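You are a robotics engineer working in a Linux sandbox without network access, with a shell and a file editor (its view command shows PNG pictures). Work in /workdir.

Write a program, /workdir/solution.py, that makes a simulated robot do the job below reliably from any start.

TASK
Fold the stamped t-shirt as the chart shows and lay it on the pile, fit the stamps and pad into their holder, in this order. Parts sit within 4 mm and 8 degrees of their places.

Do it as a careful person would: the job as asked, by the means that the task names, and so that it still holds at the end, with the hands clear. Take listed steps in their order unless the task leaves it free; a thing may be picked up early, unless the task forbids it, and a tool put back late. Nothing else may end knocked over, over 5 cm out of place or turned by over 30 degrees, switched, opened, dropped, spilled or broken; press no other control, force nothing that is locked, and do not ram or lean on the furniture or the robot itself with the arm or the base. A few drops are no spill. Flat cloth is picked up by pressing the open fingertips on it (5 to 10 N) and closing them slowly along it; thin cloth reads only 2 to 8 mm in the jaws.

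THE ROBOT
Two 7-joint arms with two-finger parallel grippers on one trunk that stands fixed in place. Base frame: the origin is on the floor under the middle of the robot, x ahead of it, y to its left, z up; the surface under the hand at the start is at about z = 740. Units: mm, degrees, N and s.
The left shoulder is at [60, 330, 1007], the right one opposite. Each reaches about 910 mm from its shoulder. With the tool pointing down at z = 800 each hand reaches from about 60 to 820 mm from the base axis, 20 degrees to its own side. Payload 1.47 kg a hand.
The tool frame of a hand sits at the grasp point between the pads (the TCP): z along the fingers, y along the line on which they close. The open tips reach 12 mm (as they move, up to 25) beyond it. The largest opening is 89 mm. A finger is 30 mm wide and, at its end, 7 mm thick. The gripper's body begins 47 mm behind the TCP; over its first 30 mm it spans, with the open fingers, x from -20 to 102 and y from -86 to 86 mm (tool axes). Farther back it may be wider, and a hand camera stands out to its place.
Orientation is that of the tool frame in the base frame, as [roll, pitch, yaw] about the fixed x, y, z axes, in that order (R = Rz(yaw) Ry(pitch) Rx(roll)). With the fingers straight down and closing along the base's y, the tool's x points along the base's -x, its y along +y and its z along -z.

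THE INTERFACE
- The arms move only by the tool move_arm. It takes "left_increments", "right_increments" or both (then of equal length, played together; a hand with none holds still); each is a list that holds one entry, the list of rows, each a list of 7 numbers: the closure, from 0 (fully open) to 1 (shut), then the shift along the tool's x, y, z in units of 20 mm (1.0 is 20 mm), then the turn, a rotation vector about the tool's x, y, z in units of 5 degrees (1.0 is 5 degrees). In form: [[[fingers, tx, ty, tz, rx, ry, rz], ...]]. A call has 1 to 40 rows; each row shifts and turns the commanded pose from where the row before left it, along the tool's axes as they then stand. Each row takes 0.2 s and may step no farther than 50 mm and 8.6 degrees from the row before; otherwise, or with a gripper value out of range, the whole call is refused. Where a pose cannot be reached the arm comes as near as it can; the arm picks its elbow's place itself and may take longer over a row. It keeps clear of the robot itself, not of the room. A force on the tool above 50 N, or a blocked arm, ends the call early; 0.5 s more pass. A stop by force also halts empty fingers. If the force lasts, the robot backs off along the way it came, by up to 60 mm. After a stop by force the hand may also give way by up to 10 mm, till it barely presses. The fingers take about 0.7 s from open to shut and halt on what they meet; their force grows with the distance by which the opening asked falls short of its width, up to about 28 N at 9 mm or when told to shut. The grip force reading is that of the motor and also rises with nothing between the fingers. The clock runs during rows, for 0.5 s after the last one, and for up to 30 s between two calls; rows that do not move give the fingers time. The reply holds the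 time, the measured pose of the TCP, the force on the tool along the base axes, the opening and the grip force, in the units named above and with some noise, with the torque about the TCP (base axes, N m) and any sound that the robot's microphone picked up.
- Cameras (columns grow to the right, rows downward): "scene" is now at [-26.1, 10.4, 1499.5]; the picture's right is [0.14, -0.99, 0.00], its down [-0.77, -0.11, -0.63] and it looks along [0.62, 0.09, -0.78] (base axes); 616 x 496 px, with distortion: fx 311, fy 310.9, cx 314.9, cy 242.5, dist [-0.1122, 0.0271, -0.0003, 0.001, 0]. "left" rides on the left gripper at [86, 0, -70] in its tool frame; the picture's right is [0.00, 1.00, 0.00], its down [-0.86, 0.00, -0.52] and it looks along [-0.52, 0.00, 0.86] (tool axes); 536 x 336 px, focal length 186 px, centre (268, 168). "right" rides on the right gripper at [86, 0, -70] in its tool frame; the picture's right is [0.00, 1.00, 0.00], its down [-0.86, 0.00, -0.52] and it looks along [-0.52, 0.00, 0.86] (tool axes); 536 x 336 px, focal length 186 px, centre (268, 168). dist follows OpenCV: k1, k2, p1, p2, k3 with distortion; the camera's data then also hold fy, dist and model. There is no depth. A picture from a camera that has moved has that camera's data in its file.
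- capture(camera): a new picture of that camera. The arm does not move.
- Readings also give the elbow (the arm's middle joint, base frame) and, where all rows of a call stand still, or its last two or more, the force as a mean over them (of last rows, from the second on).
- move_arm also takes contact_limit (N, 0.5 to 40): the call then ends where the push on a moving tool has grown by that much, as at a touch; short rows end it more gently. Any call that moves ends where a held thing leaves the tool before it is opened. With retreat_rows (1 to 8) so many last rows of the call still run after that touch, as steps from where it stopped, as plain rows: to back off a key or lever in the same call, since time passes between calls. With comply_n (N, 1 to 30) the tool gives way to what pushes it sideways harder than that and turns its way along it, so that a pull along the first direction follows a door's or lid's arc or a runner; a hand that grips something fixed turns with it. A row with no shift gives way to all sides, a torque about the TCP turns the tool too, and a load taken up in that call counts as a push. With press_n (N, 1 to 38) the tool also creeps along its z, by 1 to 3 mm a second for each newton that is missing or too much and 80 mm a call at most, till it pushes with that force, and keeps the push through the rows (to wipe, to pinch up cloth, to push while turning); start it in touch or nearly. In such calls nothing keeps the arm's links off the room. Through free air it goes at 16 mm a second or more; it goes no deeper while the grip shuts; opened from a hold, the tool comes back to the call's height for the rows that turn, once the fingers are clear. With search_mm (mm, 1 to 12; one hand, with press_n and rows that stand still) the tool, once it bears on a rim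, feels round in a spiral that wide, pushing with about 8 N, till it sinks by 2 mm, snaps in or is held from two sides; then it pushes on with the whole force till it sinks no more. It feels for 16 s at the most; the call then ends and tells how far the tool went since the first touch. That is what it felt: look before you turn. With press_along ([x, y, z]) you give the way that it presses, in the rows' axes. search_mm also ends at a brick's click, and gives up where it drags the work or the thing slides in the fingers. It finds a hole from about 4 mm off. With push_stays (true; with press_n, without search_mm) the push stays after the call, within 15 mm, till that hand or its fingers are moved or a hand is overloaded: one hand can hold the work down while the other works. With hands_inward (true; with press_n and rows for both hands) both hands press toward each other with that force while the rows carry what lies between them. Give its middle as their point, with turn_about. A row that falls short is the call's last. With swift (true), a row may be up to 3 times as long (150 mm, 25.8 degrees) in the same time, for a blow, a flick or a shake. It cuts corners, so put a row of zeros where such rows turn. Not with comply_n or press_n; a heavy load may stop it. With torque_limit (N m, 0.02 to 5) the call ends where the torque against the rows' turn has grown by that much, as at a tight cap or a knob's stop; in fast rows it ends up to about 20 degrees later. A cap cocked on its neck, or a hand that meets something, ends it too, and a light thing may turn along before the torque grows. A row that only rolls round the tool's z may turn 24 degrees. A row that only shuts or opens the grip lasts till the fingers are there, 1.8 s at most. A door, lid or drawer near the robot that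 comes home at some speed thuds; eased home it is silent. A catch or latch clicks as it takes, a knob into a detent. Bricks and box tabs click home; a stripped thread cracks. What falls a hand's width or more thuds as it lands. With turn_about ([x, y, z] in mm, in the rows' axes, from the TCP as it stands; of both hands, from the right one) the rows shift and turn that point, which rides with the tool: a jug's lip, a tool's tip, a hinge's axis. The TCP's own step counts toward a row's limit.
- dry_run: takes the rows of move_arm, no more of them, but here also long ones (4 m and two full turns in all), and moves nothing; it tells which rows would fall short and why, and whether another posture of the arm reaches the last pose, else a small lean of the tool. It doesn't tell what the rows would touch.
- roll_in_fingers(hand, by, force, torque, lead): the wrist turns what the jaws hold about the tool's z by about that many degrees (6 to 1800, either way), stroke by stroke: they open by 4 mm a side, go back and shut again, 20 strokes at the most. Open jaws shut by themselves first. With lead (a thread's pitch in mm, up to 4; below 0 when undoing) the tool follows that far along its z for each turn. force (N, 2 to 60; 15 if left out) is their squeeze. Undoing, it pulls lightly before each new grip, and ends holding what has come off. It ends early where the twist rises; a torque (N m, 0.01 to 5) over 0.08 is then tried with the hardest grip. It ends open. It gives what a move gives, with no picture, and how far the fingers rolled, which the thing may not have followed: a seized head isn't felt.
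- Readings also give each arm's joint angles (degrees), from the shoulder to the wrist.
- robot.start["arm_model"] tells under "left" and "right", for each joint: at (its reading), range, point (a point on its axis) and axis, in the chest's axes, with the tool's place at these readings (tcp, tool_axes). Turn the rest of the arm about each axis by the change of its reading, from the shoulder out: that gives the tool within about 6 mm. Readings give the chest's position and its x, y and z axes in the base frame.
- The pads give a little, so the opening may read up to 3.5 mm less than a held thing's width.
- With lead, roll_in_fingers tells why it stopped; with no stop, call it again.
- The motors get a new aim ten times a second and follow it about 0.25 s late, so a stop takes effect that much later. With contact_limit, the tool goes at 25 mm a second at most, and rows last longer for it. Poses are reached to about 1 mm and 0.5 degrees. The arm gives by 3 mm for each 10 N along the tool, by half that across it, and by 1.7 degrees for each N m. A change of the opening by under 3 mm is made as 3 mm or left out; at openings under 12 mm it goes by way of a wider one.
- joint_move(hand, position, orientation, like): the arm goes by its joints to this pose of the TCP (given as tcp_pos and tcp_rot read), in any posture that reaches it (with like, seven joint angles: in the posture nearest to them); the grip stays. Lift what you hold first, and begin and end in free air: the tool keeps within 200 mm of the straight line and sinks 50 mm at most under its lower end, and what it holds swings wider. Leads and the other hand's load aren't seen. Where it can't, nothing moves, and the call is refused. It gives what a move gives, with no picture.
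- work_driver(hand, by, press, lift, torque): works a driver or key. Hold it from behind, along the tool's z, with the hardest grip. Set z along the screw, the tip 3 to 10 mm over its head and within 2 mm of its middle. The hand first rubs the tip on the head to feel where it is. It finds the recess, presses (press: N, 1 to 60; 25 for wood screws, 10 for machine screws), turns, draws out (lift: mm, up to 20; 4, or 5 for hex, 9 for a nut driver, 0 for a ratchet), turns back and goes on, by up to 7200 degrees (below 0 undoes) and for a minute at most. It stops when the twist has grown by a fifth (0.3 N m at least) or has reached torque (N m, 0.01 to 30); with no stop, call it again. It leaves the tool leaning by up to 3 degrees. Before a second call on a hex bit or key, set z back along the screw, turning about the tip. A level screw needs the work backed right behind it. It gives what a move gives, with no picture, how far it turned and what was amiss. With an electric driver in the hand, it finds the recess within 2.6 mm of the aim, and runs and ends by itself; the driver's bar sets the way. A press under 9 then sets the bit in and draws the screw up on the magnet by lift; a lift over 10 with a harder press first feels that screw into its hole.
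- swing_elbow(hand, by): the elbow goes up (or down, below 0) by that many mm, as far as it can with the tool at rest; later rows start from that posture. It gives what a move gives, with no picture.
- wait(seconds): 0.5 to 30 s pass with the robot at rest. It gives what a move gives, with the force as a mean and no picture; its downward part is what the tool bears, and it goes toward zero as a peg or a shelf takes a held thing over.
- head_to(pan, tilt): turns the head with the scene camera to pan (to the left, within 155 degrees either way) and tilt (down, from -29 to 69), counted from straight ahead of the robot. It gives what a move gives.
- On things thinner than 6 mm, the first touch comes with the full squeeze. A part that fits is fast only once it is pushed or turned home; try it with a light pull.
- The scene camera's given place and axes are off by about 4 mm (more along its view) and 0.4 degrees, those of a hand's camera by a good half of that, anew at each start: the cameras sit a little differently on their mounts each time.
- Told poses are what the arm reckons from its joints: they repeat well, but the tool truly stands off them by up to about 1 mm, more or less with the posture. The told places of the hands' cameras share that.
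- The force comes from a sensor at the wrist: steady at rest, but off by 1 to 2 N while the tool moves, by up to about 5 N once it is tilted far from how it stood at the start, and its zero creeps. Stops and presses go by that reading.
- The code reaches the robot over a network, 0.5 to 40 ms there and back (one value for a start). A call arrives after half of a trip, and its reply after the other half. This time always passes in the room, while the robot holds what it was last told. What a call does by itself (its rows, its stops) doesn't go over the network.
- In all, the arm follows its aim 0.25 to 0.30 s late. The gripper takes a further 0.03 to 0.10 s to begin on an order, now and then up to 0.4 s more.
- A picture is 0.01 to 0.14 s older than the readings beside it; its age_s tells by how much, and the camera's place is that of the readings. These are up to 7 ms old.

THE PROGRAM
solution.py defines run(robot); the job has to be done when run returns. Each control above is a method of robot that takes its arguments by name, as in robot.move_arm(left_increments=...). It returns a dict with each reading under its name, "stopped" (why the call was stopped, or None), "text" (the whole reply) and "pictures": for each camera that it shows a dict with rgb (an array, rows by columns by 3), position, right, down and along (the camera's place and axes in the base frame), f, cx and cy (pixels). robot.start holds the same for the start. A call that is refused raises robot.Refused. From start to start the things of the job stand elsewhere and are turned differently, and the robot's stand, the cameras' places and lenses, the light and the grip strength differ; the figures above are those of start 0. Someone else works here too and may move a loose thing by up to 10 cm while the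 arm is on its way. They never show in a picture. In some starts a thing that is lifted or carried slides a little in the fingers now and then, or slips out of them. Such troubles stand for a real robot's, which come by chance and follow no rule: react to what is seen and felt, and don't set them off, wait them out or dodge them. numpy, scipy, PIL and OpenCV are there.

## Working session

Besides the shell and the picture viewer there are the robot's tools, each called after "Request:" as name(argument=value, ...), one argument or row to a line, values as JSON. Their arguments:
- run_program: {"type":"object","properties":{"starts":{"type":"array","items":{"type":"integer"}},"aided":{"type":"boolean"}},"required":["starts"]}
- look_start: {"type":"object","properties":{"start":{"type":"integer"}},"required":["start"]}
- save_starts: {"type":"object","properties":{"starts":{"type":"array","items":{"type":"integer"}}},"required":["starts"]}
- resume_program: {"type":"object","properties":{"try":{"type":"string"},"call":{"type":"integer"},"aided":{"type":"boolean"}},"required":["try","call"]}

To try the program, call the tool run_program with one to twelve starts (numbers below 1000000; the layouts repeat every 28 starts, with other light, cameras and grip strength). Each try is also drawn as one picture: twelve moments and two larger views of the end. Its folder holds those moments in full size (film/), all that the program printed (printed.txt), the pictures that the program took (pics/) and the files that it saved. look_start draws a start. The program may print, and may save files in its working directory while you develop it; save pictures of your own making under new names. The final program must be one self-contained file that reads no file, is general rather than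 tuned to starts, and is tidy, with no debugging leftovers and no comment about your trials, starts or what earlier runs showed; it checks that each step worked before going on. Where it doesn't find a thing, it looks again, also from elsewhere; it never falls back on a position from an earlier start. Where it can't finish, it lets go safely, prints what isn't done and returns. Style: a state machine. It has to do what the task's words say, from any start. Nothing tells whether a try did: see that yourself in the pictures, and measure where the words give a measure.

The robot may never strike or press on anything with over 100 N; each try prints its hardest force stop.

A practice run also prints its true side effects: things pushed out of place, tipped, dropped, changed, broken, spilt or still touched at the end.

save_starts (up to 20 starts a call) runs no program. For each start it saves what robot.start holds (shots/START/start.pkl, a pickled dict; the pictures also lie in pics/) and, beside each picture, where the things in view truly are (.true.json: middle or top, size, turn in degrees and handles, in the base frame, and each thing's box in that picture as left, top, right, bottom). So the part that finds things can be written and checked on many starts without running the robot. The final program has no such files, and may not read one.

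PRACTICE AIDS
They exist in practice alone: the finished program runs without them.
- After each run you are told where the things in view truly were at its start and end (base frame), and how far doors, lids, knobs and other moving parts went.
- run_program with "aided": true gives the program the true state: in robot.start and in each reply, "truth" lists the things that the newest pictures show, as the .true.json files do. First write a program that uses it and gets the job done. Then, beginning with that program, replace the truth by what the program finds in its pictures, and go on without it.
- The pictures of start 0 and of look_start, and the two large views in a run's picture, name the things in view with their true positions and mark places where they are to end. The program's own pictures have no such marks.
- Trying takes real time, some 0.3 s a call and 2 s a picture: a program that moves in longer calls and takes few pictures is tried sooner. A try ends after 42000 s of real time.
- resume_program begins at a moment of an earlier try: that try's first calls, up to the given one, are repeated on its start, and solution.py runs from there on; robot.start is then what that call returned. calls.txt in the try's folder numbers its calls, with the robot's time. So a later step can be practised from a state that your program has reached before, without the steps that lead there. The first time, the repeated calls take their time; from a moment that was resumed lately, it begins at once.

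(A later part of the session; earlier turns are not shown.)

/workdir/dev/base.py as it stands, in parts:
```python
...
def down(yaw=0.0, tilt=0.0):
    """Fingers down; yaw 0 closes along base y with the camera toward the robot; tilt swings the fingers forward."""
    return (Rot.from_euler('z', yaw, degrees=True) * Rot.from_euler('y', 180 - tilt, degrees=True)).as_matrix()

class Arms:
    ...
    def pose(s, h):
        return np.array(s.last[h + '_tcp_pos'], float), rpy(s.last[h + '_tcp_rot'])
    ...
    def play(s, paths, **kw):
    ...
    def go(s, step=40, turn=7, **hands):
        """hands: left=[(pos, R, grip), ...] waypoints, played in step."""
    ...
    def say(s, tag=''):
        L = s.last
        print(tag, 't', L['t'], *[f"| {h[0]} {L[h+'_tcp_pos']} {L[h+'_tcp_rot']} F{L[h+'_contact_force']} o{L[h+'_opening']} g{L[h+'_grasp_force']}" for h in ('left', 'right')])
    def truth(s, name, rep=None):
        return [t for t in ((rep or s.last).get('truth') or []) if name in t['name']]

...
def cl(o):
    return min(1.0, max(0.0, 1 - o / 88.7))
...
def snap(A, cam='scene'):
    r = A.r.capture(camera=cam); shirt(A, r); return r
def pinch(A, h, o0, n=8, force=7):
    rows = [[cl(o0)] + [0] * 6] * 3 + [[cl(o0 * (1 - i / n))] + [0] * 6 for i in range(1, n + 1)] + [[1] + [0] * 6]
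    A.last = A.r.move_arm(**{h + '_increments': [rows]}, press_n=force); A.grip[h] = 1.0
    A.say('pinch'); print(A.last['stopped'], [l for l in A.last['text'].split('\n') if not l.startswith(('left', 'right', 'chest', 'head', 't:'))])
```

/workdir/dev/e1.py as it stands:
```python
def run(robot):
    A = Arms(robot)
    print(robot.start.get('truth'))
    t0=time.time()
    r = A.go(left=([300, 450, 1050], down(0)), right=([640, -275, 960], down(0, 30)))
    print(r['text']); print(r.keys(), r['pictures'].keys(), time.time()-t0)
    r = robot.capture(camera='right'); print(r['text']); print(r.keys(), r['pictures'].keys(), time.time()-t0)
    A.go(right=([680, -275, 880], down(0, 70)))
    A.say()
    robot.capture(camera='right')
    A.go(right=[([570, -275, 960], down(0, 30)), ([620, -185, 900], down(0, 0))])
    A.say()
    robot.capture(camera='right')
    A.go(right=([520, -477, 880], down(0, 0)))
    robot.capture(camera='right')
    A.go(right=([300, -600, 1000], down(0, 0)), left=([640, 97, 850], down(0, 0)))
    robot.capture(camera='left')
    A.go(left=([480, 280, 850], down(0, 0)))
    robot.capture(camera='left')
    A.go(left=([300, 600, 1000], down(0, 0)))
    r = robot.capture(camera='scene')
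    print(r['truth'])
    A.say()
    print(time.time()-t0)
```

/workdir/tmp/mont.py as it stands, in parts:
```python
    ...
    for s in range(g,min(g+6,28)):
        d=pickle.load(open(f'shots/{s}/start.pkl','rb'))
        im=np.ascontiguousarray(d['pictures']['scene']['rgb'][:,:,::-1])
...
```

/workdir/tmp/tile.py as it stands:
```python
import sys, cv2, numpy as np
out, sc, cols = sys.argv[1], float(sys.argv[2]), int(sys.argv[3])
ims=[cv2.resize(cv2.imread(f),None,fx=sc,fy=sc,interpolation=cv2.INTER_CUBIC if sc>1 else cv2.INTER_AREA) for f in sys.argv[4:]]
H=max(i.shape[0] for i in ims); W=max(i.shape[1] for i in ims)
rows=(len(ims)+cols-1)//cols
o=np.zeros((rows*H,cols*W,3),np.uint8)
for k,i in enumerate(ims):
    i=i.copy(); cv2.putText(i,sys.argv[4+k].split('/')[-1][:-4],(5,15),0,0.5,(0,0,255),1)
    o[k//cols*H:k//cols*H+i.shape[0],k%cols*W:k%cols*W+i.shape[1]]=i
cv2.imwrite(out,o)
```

Request:
run_program(
  starts=[1],
  aided=true,
)

```text
start 1: the program ran to its end; ended at 18 s after 11 calls; force stops 0; side effects: shirt tee is still touched; picture: runs/005_start1/film.png
truly, at the start (base frame, mm): stamped t-shirt middle [570.0, -185.0, 766.0], its own corners (two of the hem, then the upper outer ends) [[589.0, -183.0, 741.0], [535.0, -145.0, 741.0], [500.0, -121.0, 745.0], [661.0, -224.0, 741.0]], the middle of its top edge [523.0, -80.0, 741.0], 24% lying open; stamp holder middle [605.0, 97.0, 748.0], turned 142.0 degrees; round fabric stamp middle [451.0, 331.0, 754.0], turned 98.0 degrees; square fabric stamp middle [446.0, -4.0, 754.0], turned 147.0 degrees; hexagon fabric stamp middle [352.0, 72.0, 754.0], turned -92.0 degrees; oblong fabric stamp middle [336.0, 232.0, 754.0], turned -83.0 degrees; fabric ink pad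 middle [438.0, 244.0, 751.0], turned 87.0 degrees; folding chart middle [797.0, -275.0, 873.0], turned -92.0 degrees; folded t-shirt middle [483.0, -477.0, 771.0], turned -75.0 degrees; folded t-shirt middle [493.0, -465.0, 750.0], turned -77.0 degrees
truly, at the end (base frame, mm): stamped t-shirt middle [469.0, -157.0, 1048.0], its own corners (two of the hem, then the upper outer ends) [[555.0, -147.0, 1009.0], [426.0, -209.0, 845.0], [418.0, -119.0, 836.0], [489.0, -158.0, 1252.0]], the middle of its top edge [505.0, -143.0, 1039.0], 11% lying open; stamp holder middle [605.0, 97.0, 748.0], turned 142.0 degrees; round fabric stamp middle [451.0, 331.0, 754.0], turned 98.0 degrees; square fabric stamp middle [446.0, -4.0, 754.0], turned 147.0 degrees; hexagon fabric stamp middle [352.0, 72.0, 754.0], turned -92.0 degrees; oblong fabric stamp middle [336.0, 232.0, 754.0], turned -83.0 degrees; fabric ink pad middle [438.0, 244.0, 751.0], turned 87.0 degrees
stopped: stopped in row 2 (right hand): the force on the tool changed by as much as was asked; the commanded pose now lies on the row's line, as far along as the tool got
touch t 5.5 | l [299.9, 450.3, 1049.7] [-180.0, 0.0, -179.9] F[0.1, 0.0, 0.0] o88.7 g0.1 | r [673.5, -225.2, 767.4] [-180.0, -0.1, -179.9] F[0.1, -0.4, 1.8] o44.8 g0.3
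pinch t 10.1 | l [299.8, 450.4, 1049.7] [-180.0, 0.0, -179.9] F[-0.1, -0.1, 0.0] o88.7 g0.1 | r [673.3, -224.6, 768.1] [179.8, 0.1, 179.8] F[0.4, 0.2, 6.3] o8.0 g15.6
None []
   shirt {'centre': [574.0, -186.0, 763.0], 'own_corners': [[589.0, -183.0, 741.0], [535.0, -145.0, 741.0], [500.0, -121.0, 746.0], [663.0, -224.0, 746.0]], 'neck': [533.0, -84.0, 742.0], 'top_z': 809.0, 'lies_open': 0.24}
239.07870841026306
 t 13.5 | l [300.0, 450.3, 1049.7] [-180.0, 0.0, 180.0] F[0.2, -0.1, -0.1] o88.7 g0.0 | r [499.1, -172.1, 1095.5] [-180.0, -0.1, -179.8] F[0.0, -0.3, -0.7] o8.0 g14.9
   shirt {'centre': [478.0, -170.0, 881.0], 'own_corners': [[542.0, -240.0, 832.0], [485.0, -155.0, 741.0], [464.0, -115.0, 745.0], [489.0, -172.0, 1074.0]], 'neck': [508.0, -128.0, 865.0], 'top_z': 1095.0, 'lies_open': 0.11}
356.3560724258423
 t 15.5 | l [300.0, 450.3, 1049.7] [-180.0, 0.0, 180.0] F[0.0, -0.1, -0.1] o88.7 g0.0 | r [498.8, -158.1, 1273.7] [-179.9, 0.1, -179.8] F[-0.1, 0.0, -0.9] o8.0 g14.8
   shirt {'centre': [467.0, -156.0, 1048.0], 'own_corners': [[552.0, -144.0, 1008.0], [424.0, -210.0, 845.0], [411.0, -119.0, 836.0], [489.0, -158.0, 1252.0]], 'neck': [502.0, -141.0, 1039.0], 'top_z': 1272.0, 'lies_open': 0.12}
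408.9372811317444
 t 18.4 | l [399.7, 282.6, 1051.3] [-167.3, 36.8, 127.3] F[-0.4, 0.0, -0.3] o88.7 g0.0 | r [498.7, -157.8, 1273.8] [-179.8, 0.2, -179.7] F[-0.1, 0.2, -0.7] o8.0 g14.9
   shirt {'centre': [469.0, -157.0, 1048.0], 'own_corners': [[555.0, -147.0, 1009.0], [427.0, -209.0, 845.0], [419.0, -119.0, 835.0], [489.0, -158.0, 1252.0]], 'neck': [505.0, -143.0, 1039.0], 'top_z': 1273.0, 'lies_open': 0.11}
   shirt {'centre': [469.0, -157.0, 1048.0], 'own_corners': [[555.0, -147.0, 1009.0], [426.0, -209.0, 845.0], [418.0, -119.0, 835.0], [489.0, -158.0, 1252.0]], 'neck': [505.0, -143.0, 1039.0], 'top_z': 1273.0, 'lies_open': 0.11}
475.6452112197876
```

```bash
cd /workdir && ls runs/005_start1/pics && python3 tmp/tile.py tmp/a.png 1.0 3 $(ls runs/005_start1/pics/*.png | grep -v /000_)
```

```text
000_left.json
000_left.png
000_right.json
000_right.png
000_scene.json
000_scene.png
005_right.json
005_right.png
008_scene.json
008_scene.png
010_scene.json
010_scene.png
012_left.json
012_left.png
013_scene.json
013_scene.png
```

View /workdir/tmp/a.png

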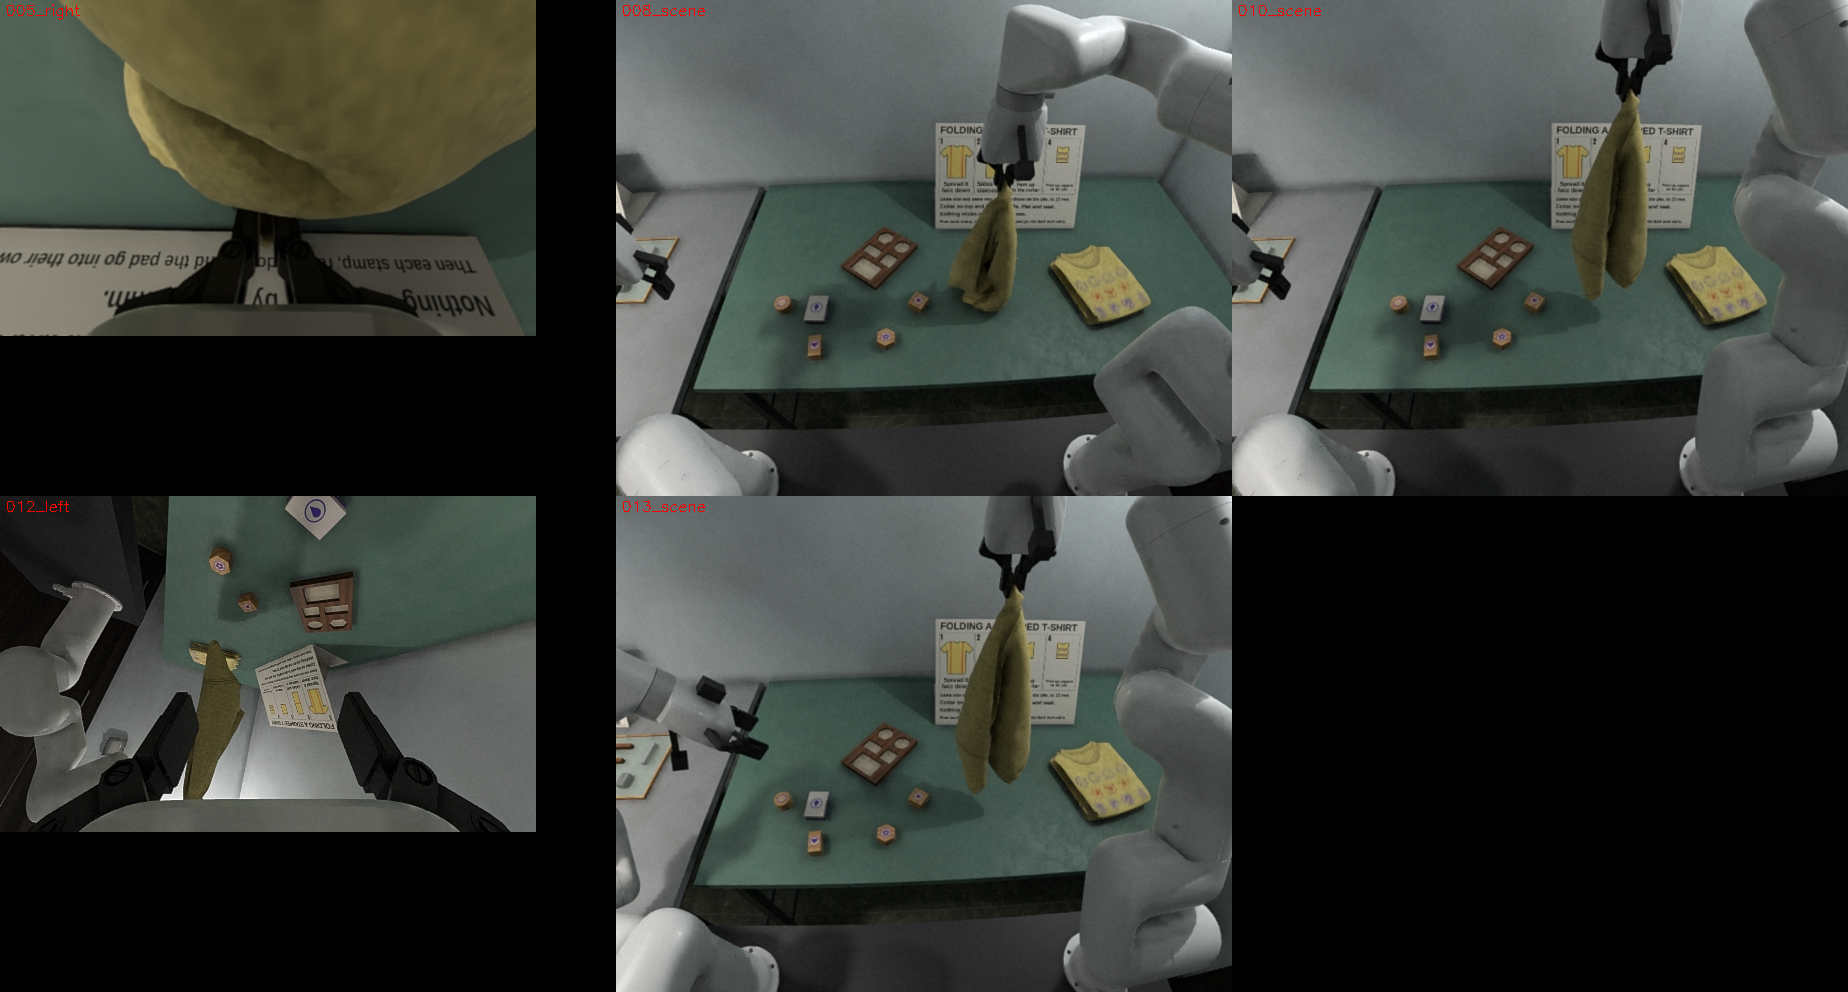

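View /workdir/runs/005_start1/film.png

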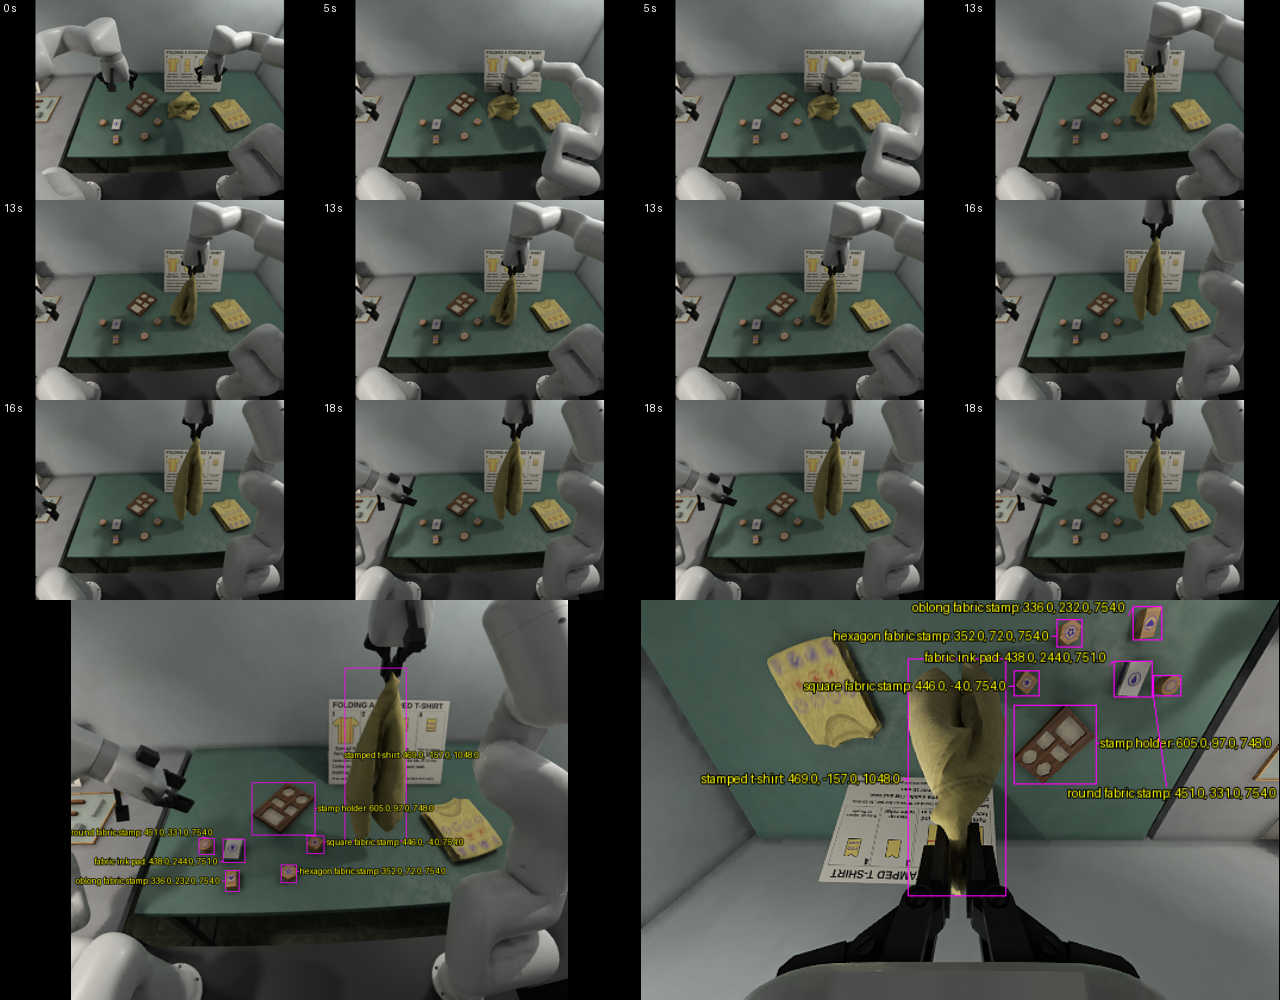

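```bash
cd /workdir
which gcc g++ cc clang tcc; python3 -m pip list 2>/dev/null | head -50; free -g; cat > tmp/top.py <<'E'
import pickle, numpy as np, cv2, json
def proj(p,P):
    d=P-p['position']; z=d@p['along']; x=d@p['right']/z; y=d@p['down']/z
    k=p.get('dist',np.zeros(5)); r2=x*x+y*y; s=1+k[0]*r2+k[1]*r2*r2
    u=x*s+2*k[2]*x*y+k[3]*(r2+2*x*x); v=y*s+k[2]*(r2+2*y*y)+2*k[3]*x*y
    u=u*p['f']+p['cx']; v=v*p.get('fy',p['f'])+p['cy']
    u[z<1]=-1
    return u,v
res=4
xs=np.arange(1100,100,-res); ys=np.arange(700,-1200,-res)
X,Y=np.meshgrid(xs,ys,indexing='ij'); P=np.stack([X,Y,X*0+740],-1).astype(float)
ims=[]
for s in range(28):
    d=pickle.load(open(f'shots/{s}/start.pkl','rb'))
    out=np.zeros(X.shape+(3,),np.uint8); best=np.zeros(X.shape)
    for c in ['scene','left','right']:
        p=d['pictures'][c]; u,v=proj(p,P)
        im=cv2.remap(p['rgb'][:,:,::-1].copy(),u.astype('f'),v.astype('f'),cv2.INTER_LINEAR)
        f=im.astype(float); sat=(f.max(2)-f.min(2))/(f.max(2)+20)
        sc=cv2.blur(np.minimum(sat,0.25)*(f.max(2)>35),(5,5))+(0.1 if c=='scene' else 0)
        m=sc>best; out[m]=im[m]; best[m]=sc[m]
    px=lambda x,y:(int((700-y)/res),int((1100-x)/res))
    for sy in (330,-330): cv2.circle(out,px(60,sy),int(720/res),(255,255,0),1)
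    for x in range(200,1100,200):
        for y in range(-1000,700,200): cv2.circle(out,px(x,y),1,(0,0,255) if y else (255,0,255),-1)
    cv2.putText(out,str(s),(5,25),0,0.8,(0,0,255),2)
    ims.append(out)
cv2.imwrite('tmp/a.png',np.vstack([np.hstack(ims[i:i+4]) for i in range(0,28,4)]))
E
python3 tmp/top.py
```

```text
               total        used        free      shared  buff/cache   available
Mem:               3           0           3           0           0           3
Swap:              0           0           0which: no gcc in (/usr/local/sbin:/usr/local/bin:/usr/sbin:/usr/bin:/sbin:/bin)
which: no g++ in (/usr/local/sbin:/usr/local/bin:/usr/sbin:/usr/bin:/sbin:/bin)
which: no cc in (/usr/local/sbin:/usr/local/bin:/usr/sbin:/usr/bin:/sbin:/bin)
which: no clang in (/usr/local/sbin:/usr/local/bin:/usr/sbin:/usr/bin:/sbin:/bin)
which: no tcc in (/usr/local/sbin:/usr/local/bin:/usr/sbin:/usr/bin:/sbin:/bin)
```

View /workdir/tmp/a.png

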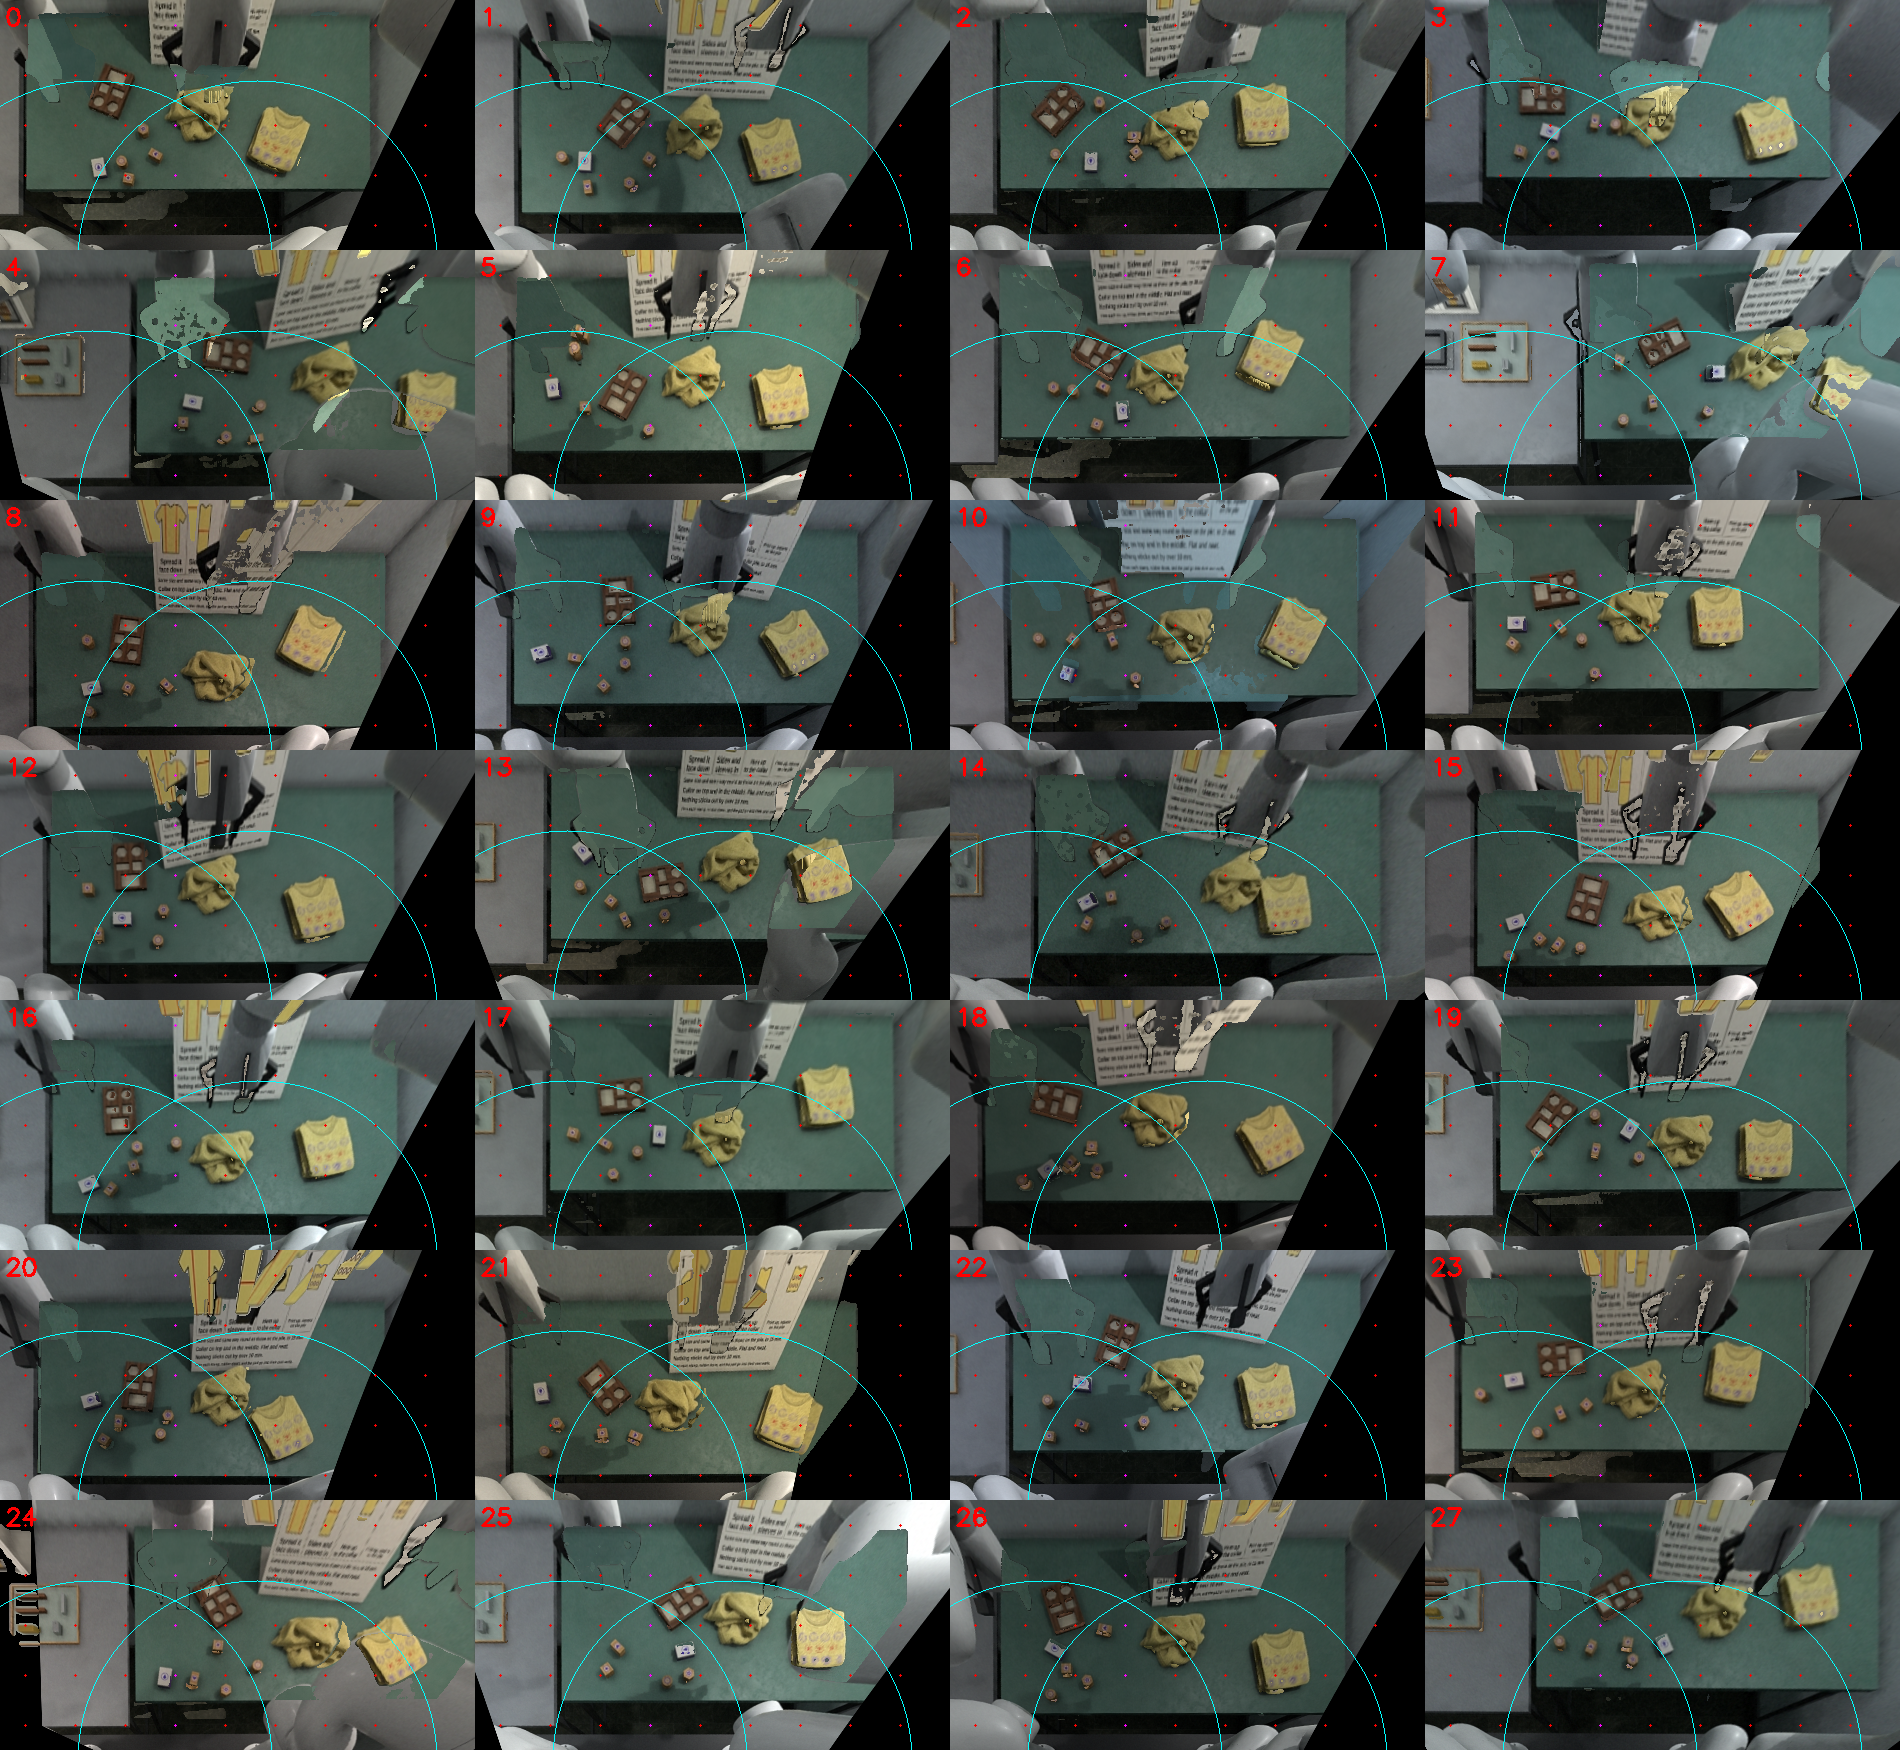

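```bash
cd /workdir
cat > dev/ik.py <<'E'
import numpy as np, pickle
from scipy.spatial.transform import Rotation as Rot
M = pickle.load(open('/workdir/shots/0/start.pkl','rb'))['arm_model']
def fk(h,q):
    m=M[h]; R=np.eye(3); t=np.zeros(3); J=[]; 
    for a,p,q0,qi in zip(m['axis'],m['point'],m['at'],q):
        a=np.array(a)/np.linalg.norm(a); p=np.array(p)+[0,0,1007]
        J.append((R@a,R@p+t))
        Ri=Rot.from_rotvec(a*np.radians(qi-q0)).as_matrix()
        t=R@(p-Ri@p)+t; R=R@Ri
    P=R@(np.array(m['tcp'])+[0,0,1007])+t
    return P,R@np.array(m['tool_axes']).T,J
def ik(h,p,R,q):
    q=np.array(q,float); lo,hi=np.array(M[h]['range']).T
    for i in range(60):
        P,Q,J=fk(h,q)
        e=np.r_[(p-P)/300,Rot.from_matrix(R@Q.T).as_rotvec()]
        if np.linalg.norm(e)<1e-3: break
        A=np.array([np.r_[np.cross(a,P-o)/300,a] for a,o in J]).T
        dq=np.degrees(A.T@np.linalg.solve(A@A.T+1e-3*np.eye(6),e))
        dq*=min(1,8/abs(dq).max())
        q=np.clip(q+dq,lo,hi)
    return q,np.linalg.norm(p-P),np.degrees(np.linalg.norm(e[3:]))
def path(h,pts,q=None):
    q=np.array(M[h]['at']) if q is None else q
    P,Q,_=fk(h,q)
    for p,R in pts:
        p=np.array(p,float); w=Rot.from_matrix(Q.T@R).as_rotvec(); worst=0
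        for s in np.linspace(0,1,15)[1:]:
            q,a,b=ik(h,P+(p-P)*s,Q@Rot.from_rotvec(w*s).as_matrix(),q); worst=max(worst,a)
        P,Q=p,R
        J=fk(h,q)[2]
        print(h,p,'err %.1f %.1f worst %.1f'%(a,b,worst),q.round(),'elbow',J[3][1].round(),'wrist',J[5][1].round())
    return q
E
cat > tmp/t.py <<'E'
import sys; sys.path.insert(0,'dev')
from base import *; from ik import *
path('right',[([700,-150,770],down(0)),([500,-150,1100],down(-60)),([500,-100,1380],down(-90,30)),([500,-100,1380],down(-150,-50)),([500,-100,1450],down(-150,-60)),([480,-300,1200],down(-90,0)),([380,-400,1200],down(-90,0)),([720,-400,780],down(-90,0))])
path('left',[([400,300,1050],down(90)),([420,100,950],down(130,-70)),([480,-80,930],down(130,-70)),([480,100,1200],down(90,0)),([380,40,1200],down(90,0)),([700,40,780],down(90,0)),([700,40,780],down(110,-20))])
E
python3 tmp/t.py; python3 - <<'E'
import json
for s in (18,26):
    for t in json.load(open(f'/workdir/shots/{s}/pics/000_scene.true.json'))['things']: print(s,t['name'],t['centre'],t.get('own_corners',''),t.get('yaw',''))
E
```

```text
right [ 700. -150.  770.] err 0.0 0.0 worst 0.0 [  19.   52.   -5.   73.    5.   56. -167.] elbow [ 310. -248. 1147.] wrist [ 626. -167. 1017.]
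right [ 500. -150. 1100.] err 0.0 0.0 worst 0.0 [ 36.  -0. -13.  95.  -0.  85. -98.] elbow [ 108. -311. 1300.] wrist [ 430. -179. 1347.]
right [ 500. -100. 1380.] err 108.6 8.4 worst 108.6 [ 57.  37. -64.  21.   2. 134. -95.] elbow [ 206. -191. 1226.] wrist [ 367.  -24. 1490.]
right [ 500. -100. 1380.] err 276.0 74.7 worst 276.0 [ 20.  61.  -2.  -3.  18. 146.   9.] elbow [ 324. -235. 1106.] wrist [ 555. -146. 1355.]
right [ 500. -100. 1450.] err 310.7 74.4 worst 310.7 [ 19.  56.  -3.  -3.  18. 140.  10.] elbow [ 319. -242. 1125.] wrist [ 533. -162. 1392.]
right [ 480. -300. 1200.] err 112.4 47.0 worst 290.5 [ -0.  65.  -4.  -3.  14. 164. -79.] elbow [ 348. -335. 1083.] wrist [ 615. -331. 1311.]
right [ 380. -400. 1200.] err 332.4 94.4 worst 332.4 [ 12.  98.  21.  -3.  47. 178. -16.] elbow [ 333. -253.  918.] wrist [ 680. -215.  959.]
right [ 720. -400.  780.] err 311.2 61.3 worst 382.0 [ -7. 115.  -2.  -3.   2. 130. -95.] elbow [ 302. -361.  837.] wrist [ 647. -400.  781.]
left [ 400.  300. 1050.] err 0.0 0.0 worst 0.0 [ 18. -27. -11. 129.  -5.  78. -80.] elbow [ -22.  367. 1291.] wrist [ 325.  313. 1297.]
left [420. 100. 950.] err 0.0 0.0 worst 0.1 [112. -80. -77. 170.  33. -52. -96.] elbow [ 214.  577. 1071.] wrist [ 215.  227. 1041.]
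left [480. -80. 930.] err 0.3 0.0 worst 0.3 [158. -80. -92. 138.  24. -64. -90.] elbow [ 347.  389. 1059.] wrist [ 272.   49. 1014.]
left [ 480.  100. 1200.] err 123.2 73.7 worst 137.9 [ 175.  -52.  -54.   23.   94.  -95. -175.] elbow [ 274.  306. 1212.] wrist [ 527.  279. 1454.]
left [ 380.   40. 1200.] err 198.3 67.0 worst 199.0 [ 175.  -45.  -64.   25.  101.  -95. -175.] elbow [ 256.  300. 1229.] wrist [ 483.  254. 1493.]
left [700.  40. 780.] err 238.0 75.5 worst 240.5 [ 173.  -88.  -89.   33.   90.  -85. -175.] elbow [ 357.  315. 1018.] wrist [ 699.  236. 1031.]
left [700.  40. 780.] err 161.4 56.4 worst 231.4 [ 173.  -92.  -77.   33.   90.  -74. -175.] elbow [ 357.  315. 1011.] wrist [ 700.  238. 1029.]
18 stamped t-shirt [615.0, -123.0, 766.0] [[629.0, -135.0, 741.0], [616.0, -70.0, 741.0], [607.0, -29.0, 745.0], [653.0, -214.0, 741.0]] 
18 stamp holder [682.0, 264.0, 748.0]  -105.0
18 round fabric stamp [364.0, 393.0, 754.0]  -43.0
18 square fabric stamp [495.0, 125.0, 754.0]  86.0
18 hexagon fabric stamp [408.0, 104.0, 754.0]  -127.0
18 oblong fabric stamp [434.0, 208.0, 754.0]  48.0
18 fabric ink pad [411.0, 295.0, 751.0]  36.0
18 folding chart [864.0, -94.0, 873.0]  -84.0
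26 stamped t-shirt [537.0, -199.0, 766.0] [[553.0, -209.0, 741.0], [529.0, -146.0, 741.0], [513.0, -107.0, 745.0], [590.0, -282.0, 741.0]] 
26 stamp holder [662.0, 246.0, 748.0]  -162.0
26 round fabric stamp [312.0, 290.0, 754.0]  -163.0
26 square fabric stamp [412.0, 230.0, 754.0]  -180.0
26 hexagon fabric stamp [366.0, 148.0, 754.0]  -71.0
26 oblong fabric stamp [566.0, 81.0, 754.0]  168.0
26 fabric ink pad [492.0, 275.0, 751.0]  150.0
```

Request:
save_starts(
  starts=[46,74,102,130,158,186,214,242,270,298,326],
)

```text
shots/46: start.pkl, pics/000_scene.true.json, pics/000_right.true.json, pics/000_left.true.json
shots/74: start.pkl, pics/000_scene.true.json, pics/000_right.true.json, pics/000_left.true.json
shots/102: start.pkl, pics/000_scene.true.json, pics/000_right.true.json, pics/000_left.true.json
shots/130: start.pkl, pics/000_scene.true.json, pics/000_right.true.json, pics/000_left.true.json
shots/158: start.pkl, pics/000_scene.true.json, pics/000_right.true.json, pics/000_left.true.json
shots/186: start.pkl, pics/000_scene.true.json, pics/000_right.true.json, pics/000_left.true.json
shots/214: start.pkl, pics/000_scene.true.json, pics/000_right.true.json, pics/000_left.true.json
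shots/242: start.pkl, pics/000_scene.true.json, pics/000_right.true.json, pics/000_left.true.json
shots/270: start.pkl, pics/000_scene.true.json, pics/000_right.true.json, pics/000_left.true.json
shots/298: start.pkl, pics/000_scene.true.json, pics/000_right.true.json, pics/000_left.true.json
shots/326: start.pkl, pics/000_scene.true.json, pics/000_right.true.json, pics/000_left.true.json
```

```bash
cd /workdir && python3 - <<'E'
import pickle, json
for s in (18,46,74,102,130,158,186,214,242,270,298,326):
    d=pickle.load(open(f'shots/{s}/start.pkl','rb')); p=d['pictures']['scene']
    T=json.load(open(f'shots/{s}/pics/000_scene.true.json'))['things']
    print(s,p['f'],p['cx'],p['rgb'].shape,p['position'],d['pictures']['left']['f'],d['left_tcp_pos'],d['right_tcp_pos'],T[0]['centre'],d['head pan, tilt'])
print([ (pickle.load(open(f'shots/{s}/start.pkl','rb'))['pictures']['scene']['f'],pickle.load(open(f'shots/{s}/start.pkl','rb'))['pictures']['scene']['position'].tolist()) for s in range(0,28,2)])
E
```

```text
18 327.7 314.9 (496, 616, 3) [ -23.5    9.2 1502.9] 186.2 [391.2, 246.7, 1088.0] [493.1, -104.9, 1051.3] [615.0, -123.0, 766.0] [6.7, 48.7]
46 343.3 314.9 (496, 616, 3) [ -25.4   10.3 1500.4] 186.2 [555.5, 369.8, 1006.8] [385.2, -71.9, 1079.6] [615.0, -124.0, 766.0] [7.7, 50.6]
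74 287.2 314.9 (496, 616, 3) [ -27.8   18.1 1499.1] 186.2 [404.7, 224.3, 1059.3] [444.5, -128.1, 1037.0] [615.0, -124.0, 766.0] [13.7, 51.6]
102 359.7 314.9 (496, 616, 3) [ -27.    15.4 1499.5] 186.2 [407.6, 219.4, 1028.6] [439.4, -144.5, 1030.9] [615.0, -123.0, 766.0] [11.7, 51.2]
130 366.0 314.9 (496, 616, 3) [ -24.5    9.4 1501.6] 186.2 [400.9, 231.6, 1065.5] [457.9, -65.6, 998.6] [615.0, -123.0, 766.0] [6.9, 49.7]
158 337.1 314.9 (496, 616, 3) [ -27.8    7.  1496.7] 186.2 [426.6, 330.5, 1084.1] [385.0, -72.6, 1094.9] [615.0, -124.0, 766.0] [5.4, 53.4]
186 364.8 314.9 (496, 616, 3) [ -26.9    9.4 1498.2] 186.2 [392.2, 245.1, 1055.6] [513.3, -100.7, 1032.4] [615.0, -123.0, 766.0] [7.2, 52.2]
214 285.3 314.9 (496, 616, 3) [ -26.8   13.  1499. ] 186.2 [378.7, 265.6, 1095.3] [382.5, -80.9, 1081.7] [615.0, -123.0, 766.0] [9.9, 51.6]
242 310.7 314.9 (496, 616, 3) [ -26.4   10.6 1499.2] 186.2 [403.8, 225.9, 1092.8] [458.0, -64.8, 1013.6] [615.0, -123.0, 766.0] [8.0, 51.5]
270 352.6 314.9 (496, 616, 3) [ -26.2   15.8 1500.6] 186.2 [470.3, 349.1, 1030.2] [542.7, -87.6, 1022.5] [615.0, -123.0, 766.0] [11.7, 50.4]
298 356.3 314.9 (496, 616, 3) [ -26.5   20.4 1501.8] 186.2 [442.8, 224.4, 1025.5] [437.4, -152.8, 1068.9] [615.0, -123.0, 766.0] [15.1, 49.6]
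326 304.1 314.9 (496, 616, 3) [ -26.8   10.3 1498.6] 186.2 [433.2, 312.0, 1010.2] [387.2, -56.6, 1063.9] [615.0, -123.0, 766.0] [7.8, 51.9]
[(311.0, [-26.1, 10.4, 1499.5]), (318.2, [-25.6, 3.2, 1499.4]), (288.3, [-32.7, -32.0, 1499.1]), (305.6, [-27.2, -3.2, 1497.2]), (334.8, [-34.1, 0.7, 1489.1]), (280.7, [-28.5, -2.2, 1495.5]), (329.0, [-29.6, 0.7, 1494.1]), (271.0, [-29.9, -19.2, 1496.9]), (312.1, [-28.7, 4.1, 1495.3]), (327.7, [-23.5, 9.2, 1502.9]), (361.0, [-30.2, 6.5, 1493.8]), (350.5, [-23.6, 5.9, 1502.4]), (338.7, [-36.4, -34.2, 1496.1]), (319.7, [-28.4, 0.8, 1495.6])]
```

```bash
cd /workdir && cat >> dev/base.py <<'E'

SH = {'left': np.array([60., 330]), 'right': np.array([60., -330])}
def lean(h, p, yaw, ang):
    d = np.array(p[:2], float) - SH[h]; d /= np.linalg.norm(d)
    return Rot.from_rotvec(np.array([-d[1], d[0], 0]) * -np.radians(ang)).as_matrix() @ down(yaw)
def W(h, p, yaw, ang=0, g=None):
    return (p, lean(h, p, yaw, ang), g)
def shake(A, hands, d, n):
    paths = {}
    for h in hands:
        p, R = A.pose(h)
        paths[h] = [(p + np.array(d) * k, R, A.grip[h]) for k in [1, 0] * n] + [(p, R, A.grip[h])] * 2
    A.play(paths, swift=True)
def grab(A, h, xy, yaw, o0=45, z0=800, ang=0, z1=750, above=True):
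    pts = [W(h, [*xy, 900], yaw, ang, cl(o0))] if above else []
    A.go(**{h: pts + [W(h, [*xy, z0], yaw, ang, cl(o0))]}, step=48, turn=8.3)
    A.go(**{h: W(h, [*xy, z1], yaw, ang)}, contact_limit=5); A.say('touch')
    pinch(A, h, o0, n=5)
E
cat > dev/e3.py <<'E'
def run(robot):
    A = Arms(robot); t0=time.time()
    V = {327.7: 0, 343.3: 1, 287.2: 2, 359.7: 3}[robot.start['pictures']['scene']['f']]
    print('V', V, time.time())
    oc = np.array(A.truth('stamped')[0]['own_corners'])[:, :2]
    d = oc[3] - oc[2]; rot = math.degrees(math.atan2(d[1], d[0])) + 32.6
    Rz = Rot.from_euler('z', rot, degrees=True).as_matrix()[:2, :2]
    T = lambda x, y: oc[3] + Rz @ (np.array([x, y]) - [661, -224])
    def log(tag):
        A.say(tag); snap(A); print('   real', round(time.time() - t0))
    xy, yaw = [(T(672, -226), rot), (T(672, -226), rot), (T(550, -88), rot - 90), (T(570, -185), rot)][V]
    A.go(left=W('left', [350, 400, 1050], 60), right=W('right', [*xy, 950], yaw, 0, cl(45)), step=48, turn=8.3)
    snap(A, 'right')
    if V == 3:
        A.go(right=W('right', [*xy, 800], yaw)); A.go(right=[(None, None, 1.0)] * 3); A.say('top')
    else:
        grab(A, 'right', xy, yaw, above=False)
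    A.go(right=[W('right', [*(xy - [20, 0]), 900], yaw), W('right', [480, -120, 1380], -60, 45)], step=45); log('lifted')
    if V != 1:
        shake(A, ['right'], [0, 0, -110], 4); log('shaken')
        A.go(right=[W('right', [480, 60, 1280], -60, 35)]); log('left')
        A.go(right=[W('right', [480, -330, 900], -90, 0)], step=30); log('rope')
        return
    A.go(right=[W('right', [480, -60, 1230], -70, 20), W('right', [480, -330, 1020], -90, 0)], step=30); log('dragged')
    oc = np.array(A.truth('stamped', robot.capture(camera='scene'))[0]['own_corners'])
    b = oc[2][:2]
    grab(A, 'left', b, 90); snap(A, 'left')
    A.go(left=[W('left', [*b, 900], 90), W('left', [400, 30, 1250], 90, 15)], right=[W('right', [480, -330, 1050], -90), W('right', [400, -370, 1250], -90, 15)]); log('both')
    shake(A, ['left', 'right'], [0, 0, -100], 4); log('shaken')
    A.go(left=[W('left', [300, 30, 1180], 90, 0), W('left', [720, 30, 790], 90, 15)], right=[W('right', [300, -370, 1180], -90), W('right', [720, -370, 790], -90, 15)], step=30); log('laid')
    A.go(left=[(None, None, 0.5)] * 2 + [W('left', [600, 100, 900], 90, 0), W('left', [350, 400, 1000], 90, 0)], right=[(None, None, 0.5)] * 2 + [W('right', [600, -400, 900], -90), W('right', [350, -650, 1000], -90)], step=48); log('end')
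E
cat dev/base.py dev/e3.py > solution.py
```

```text
(no output)
```

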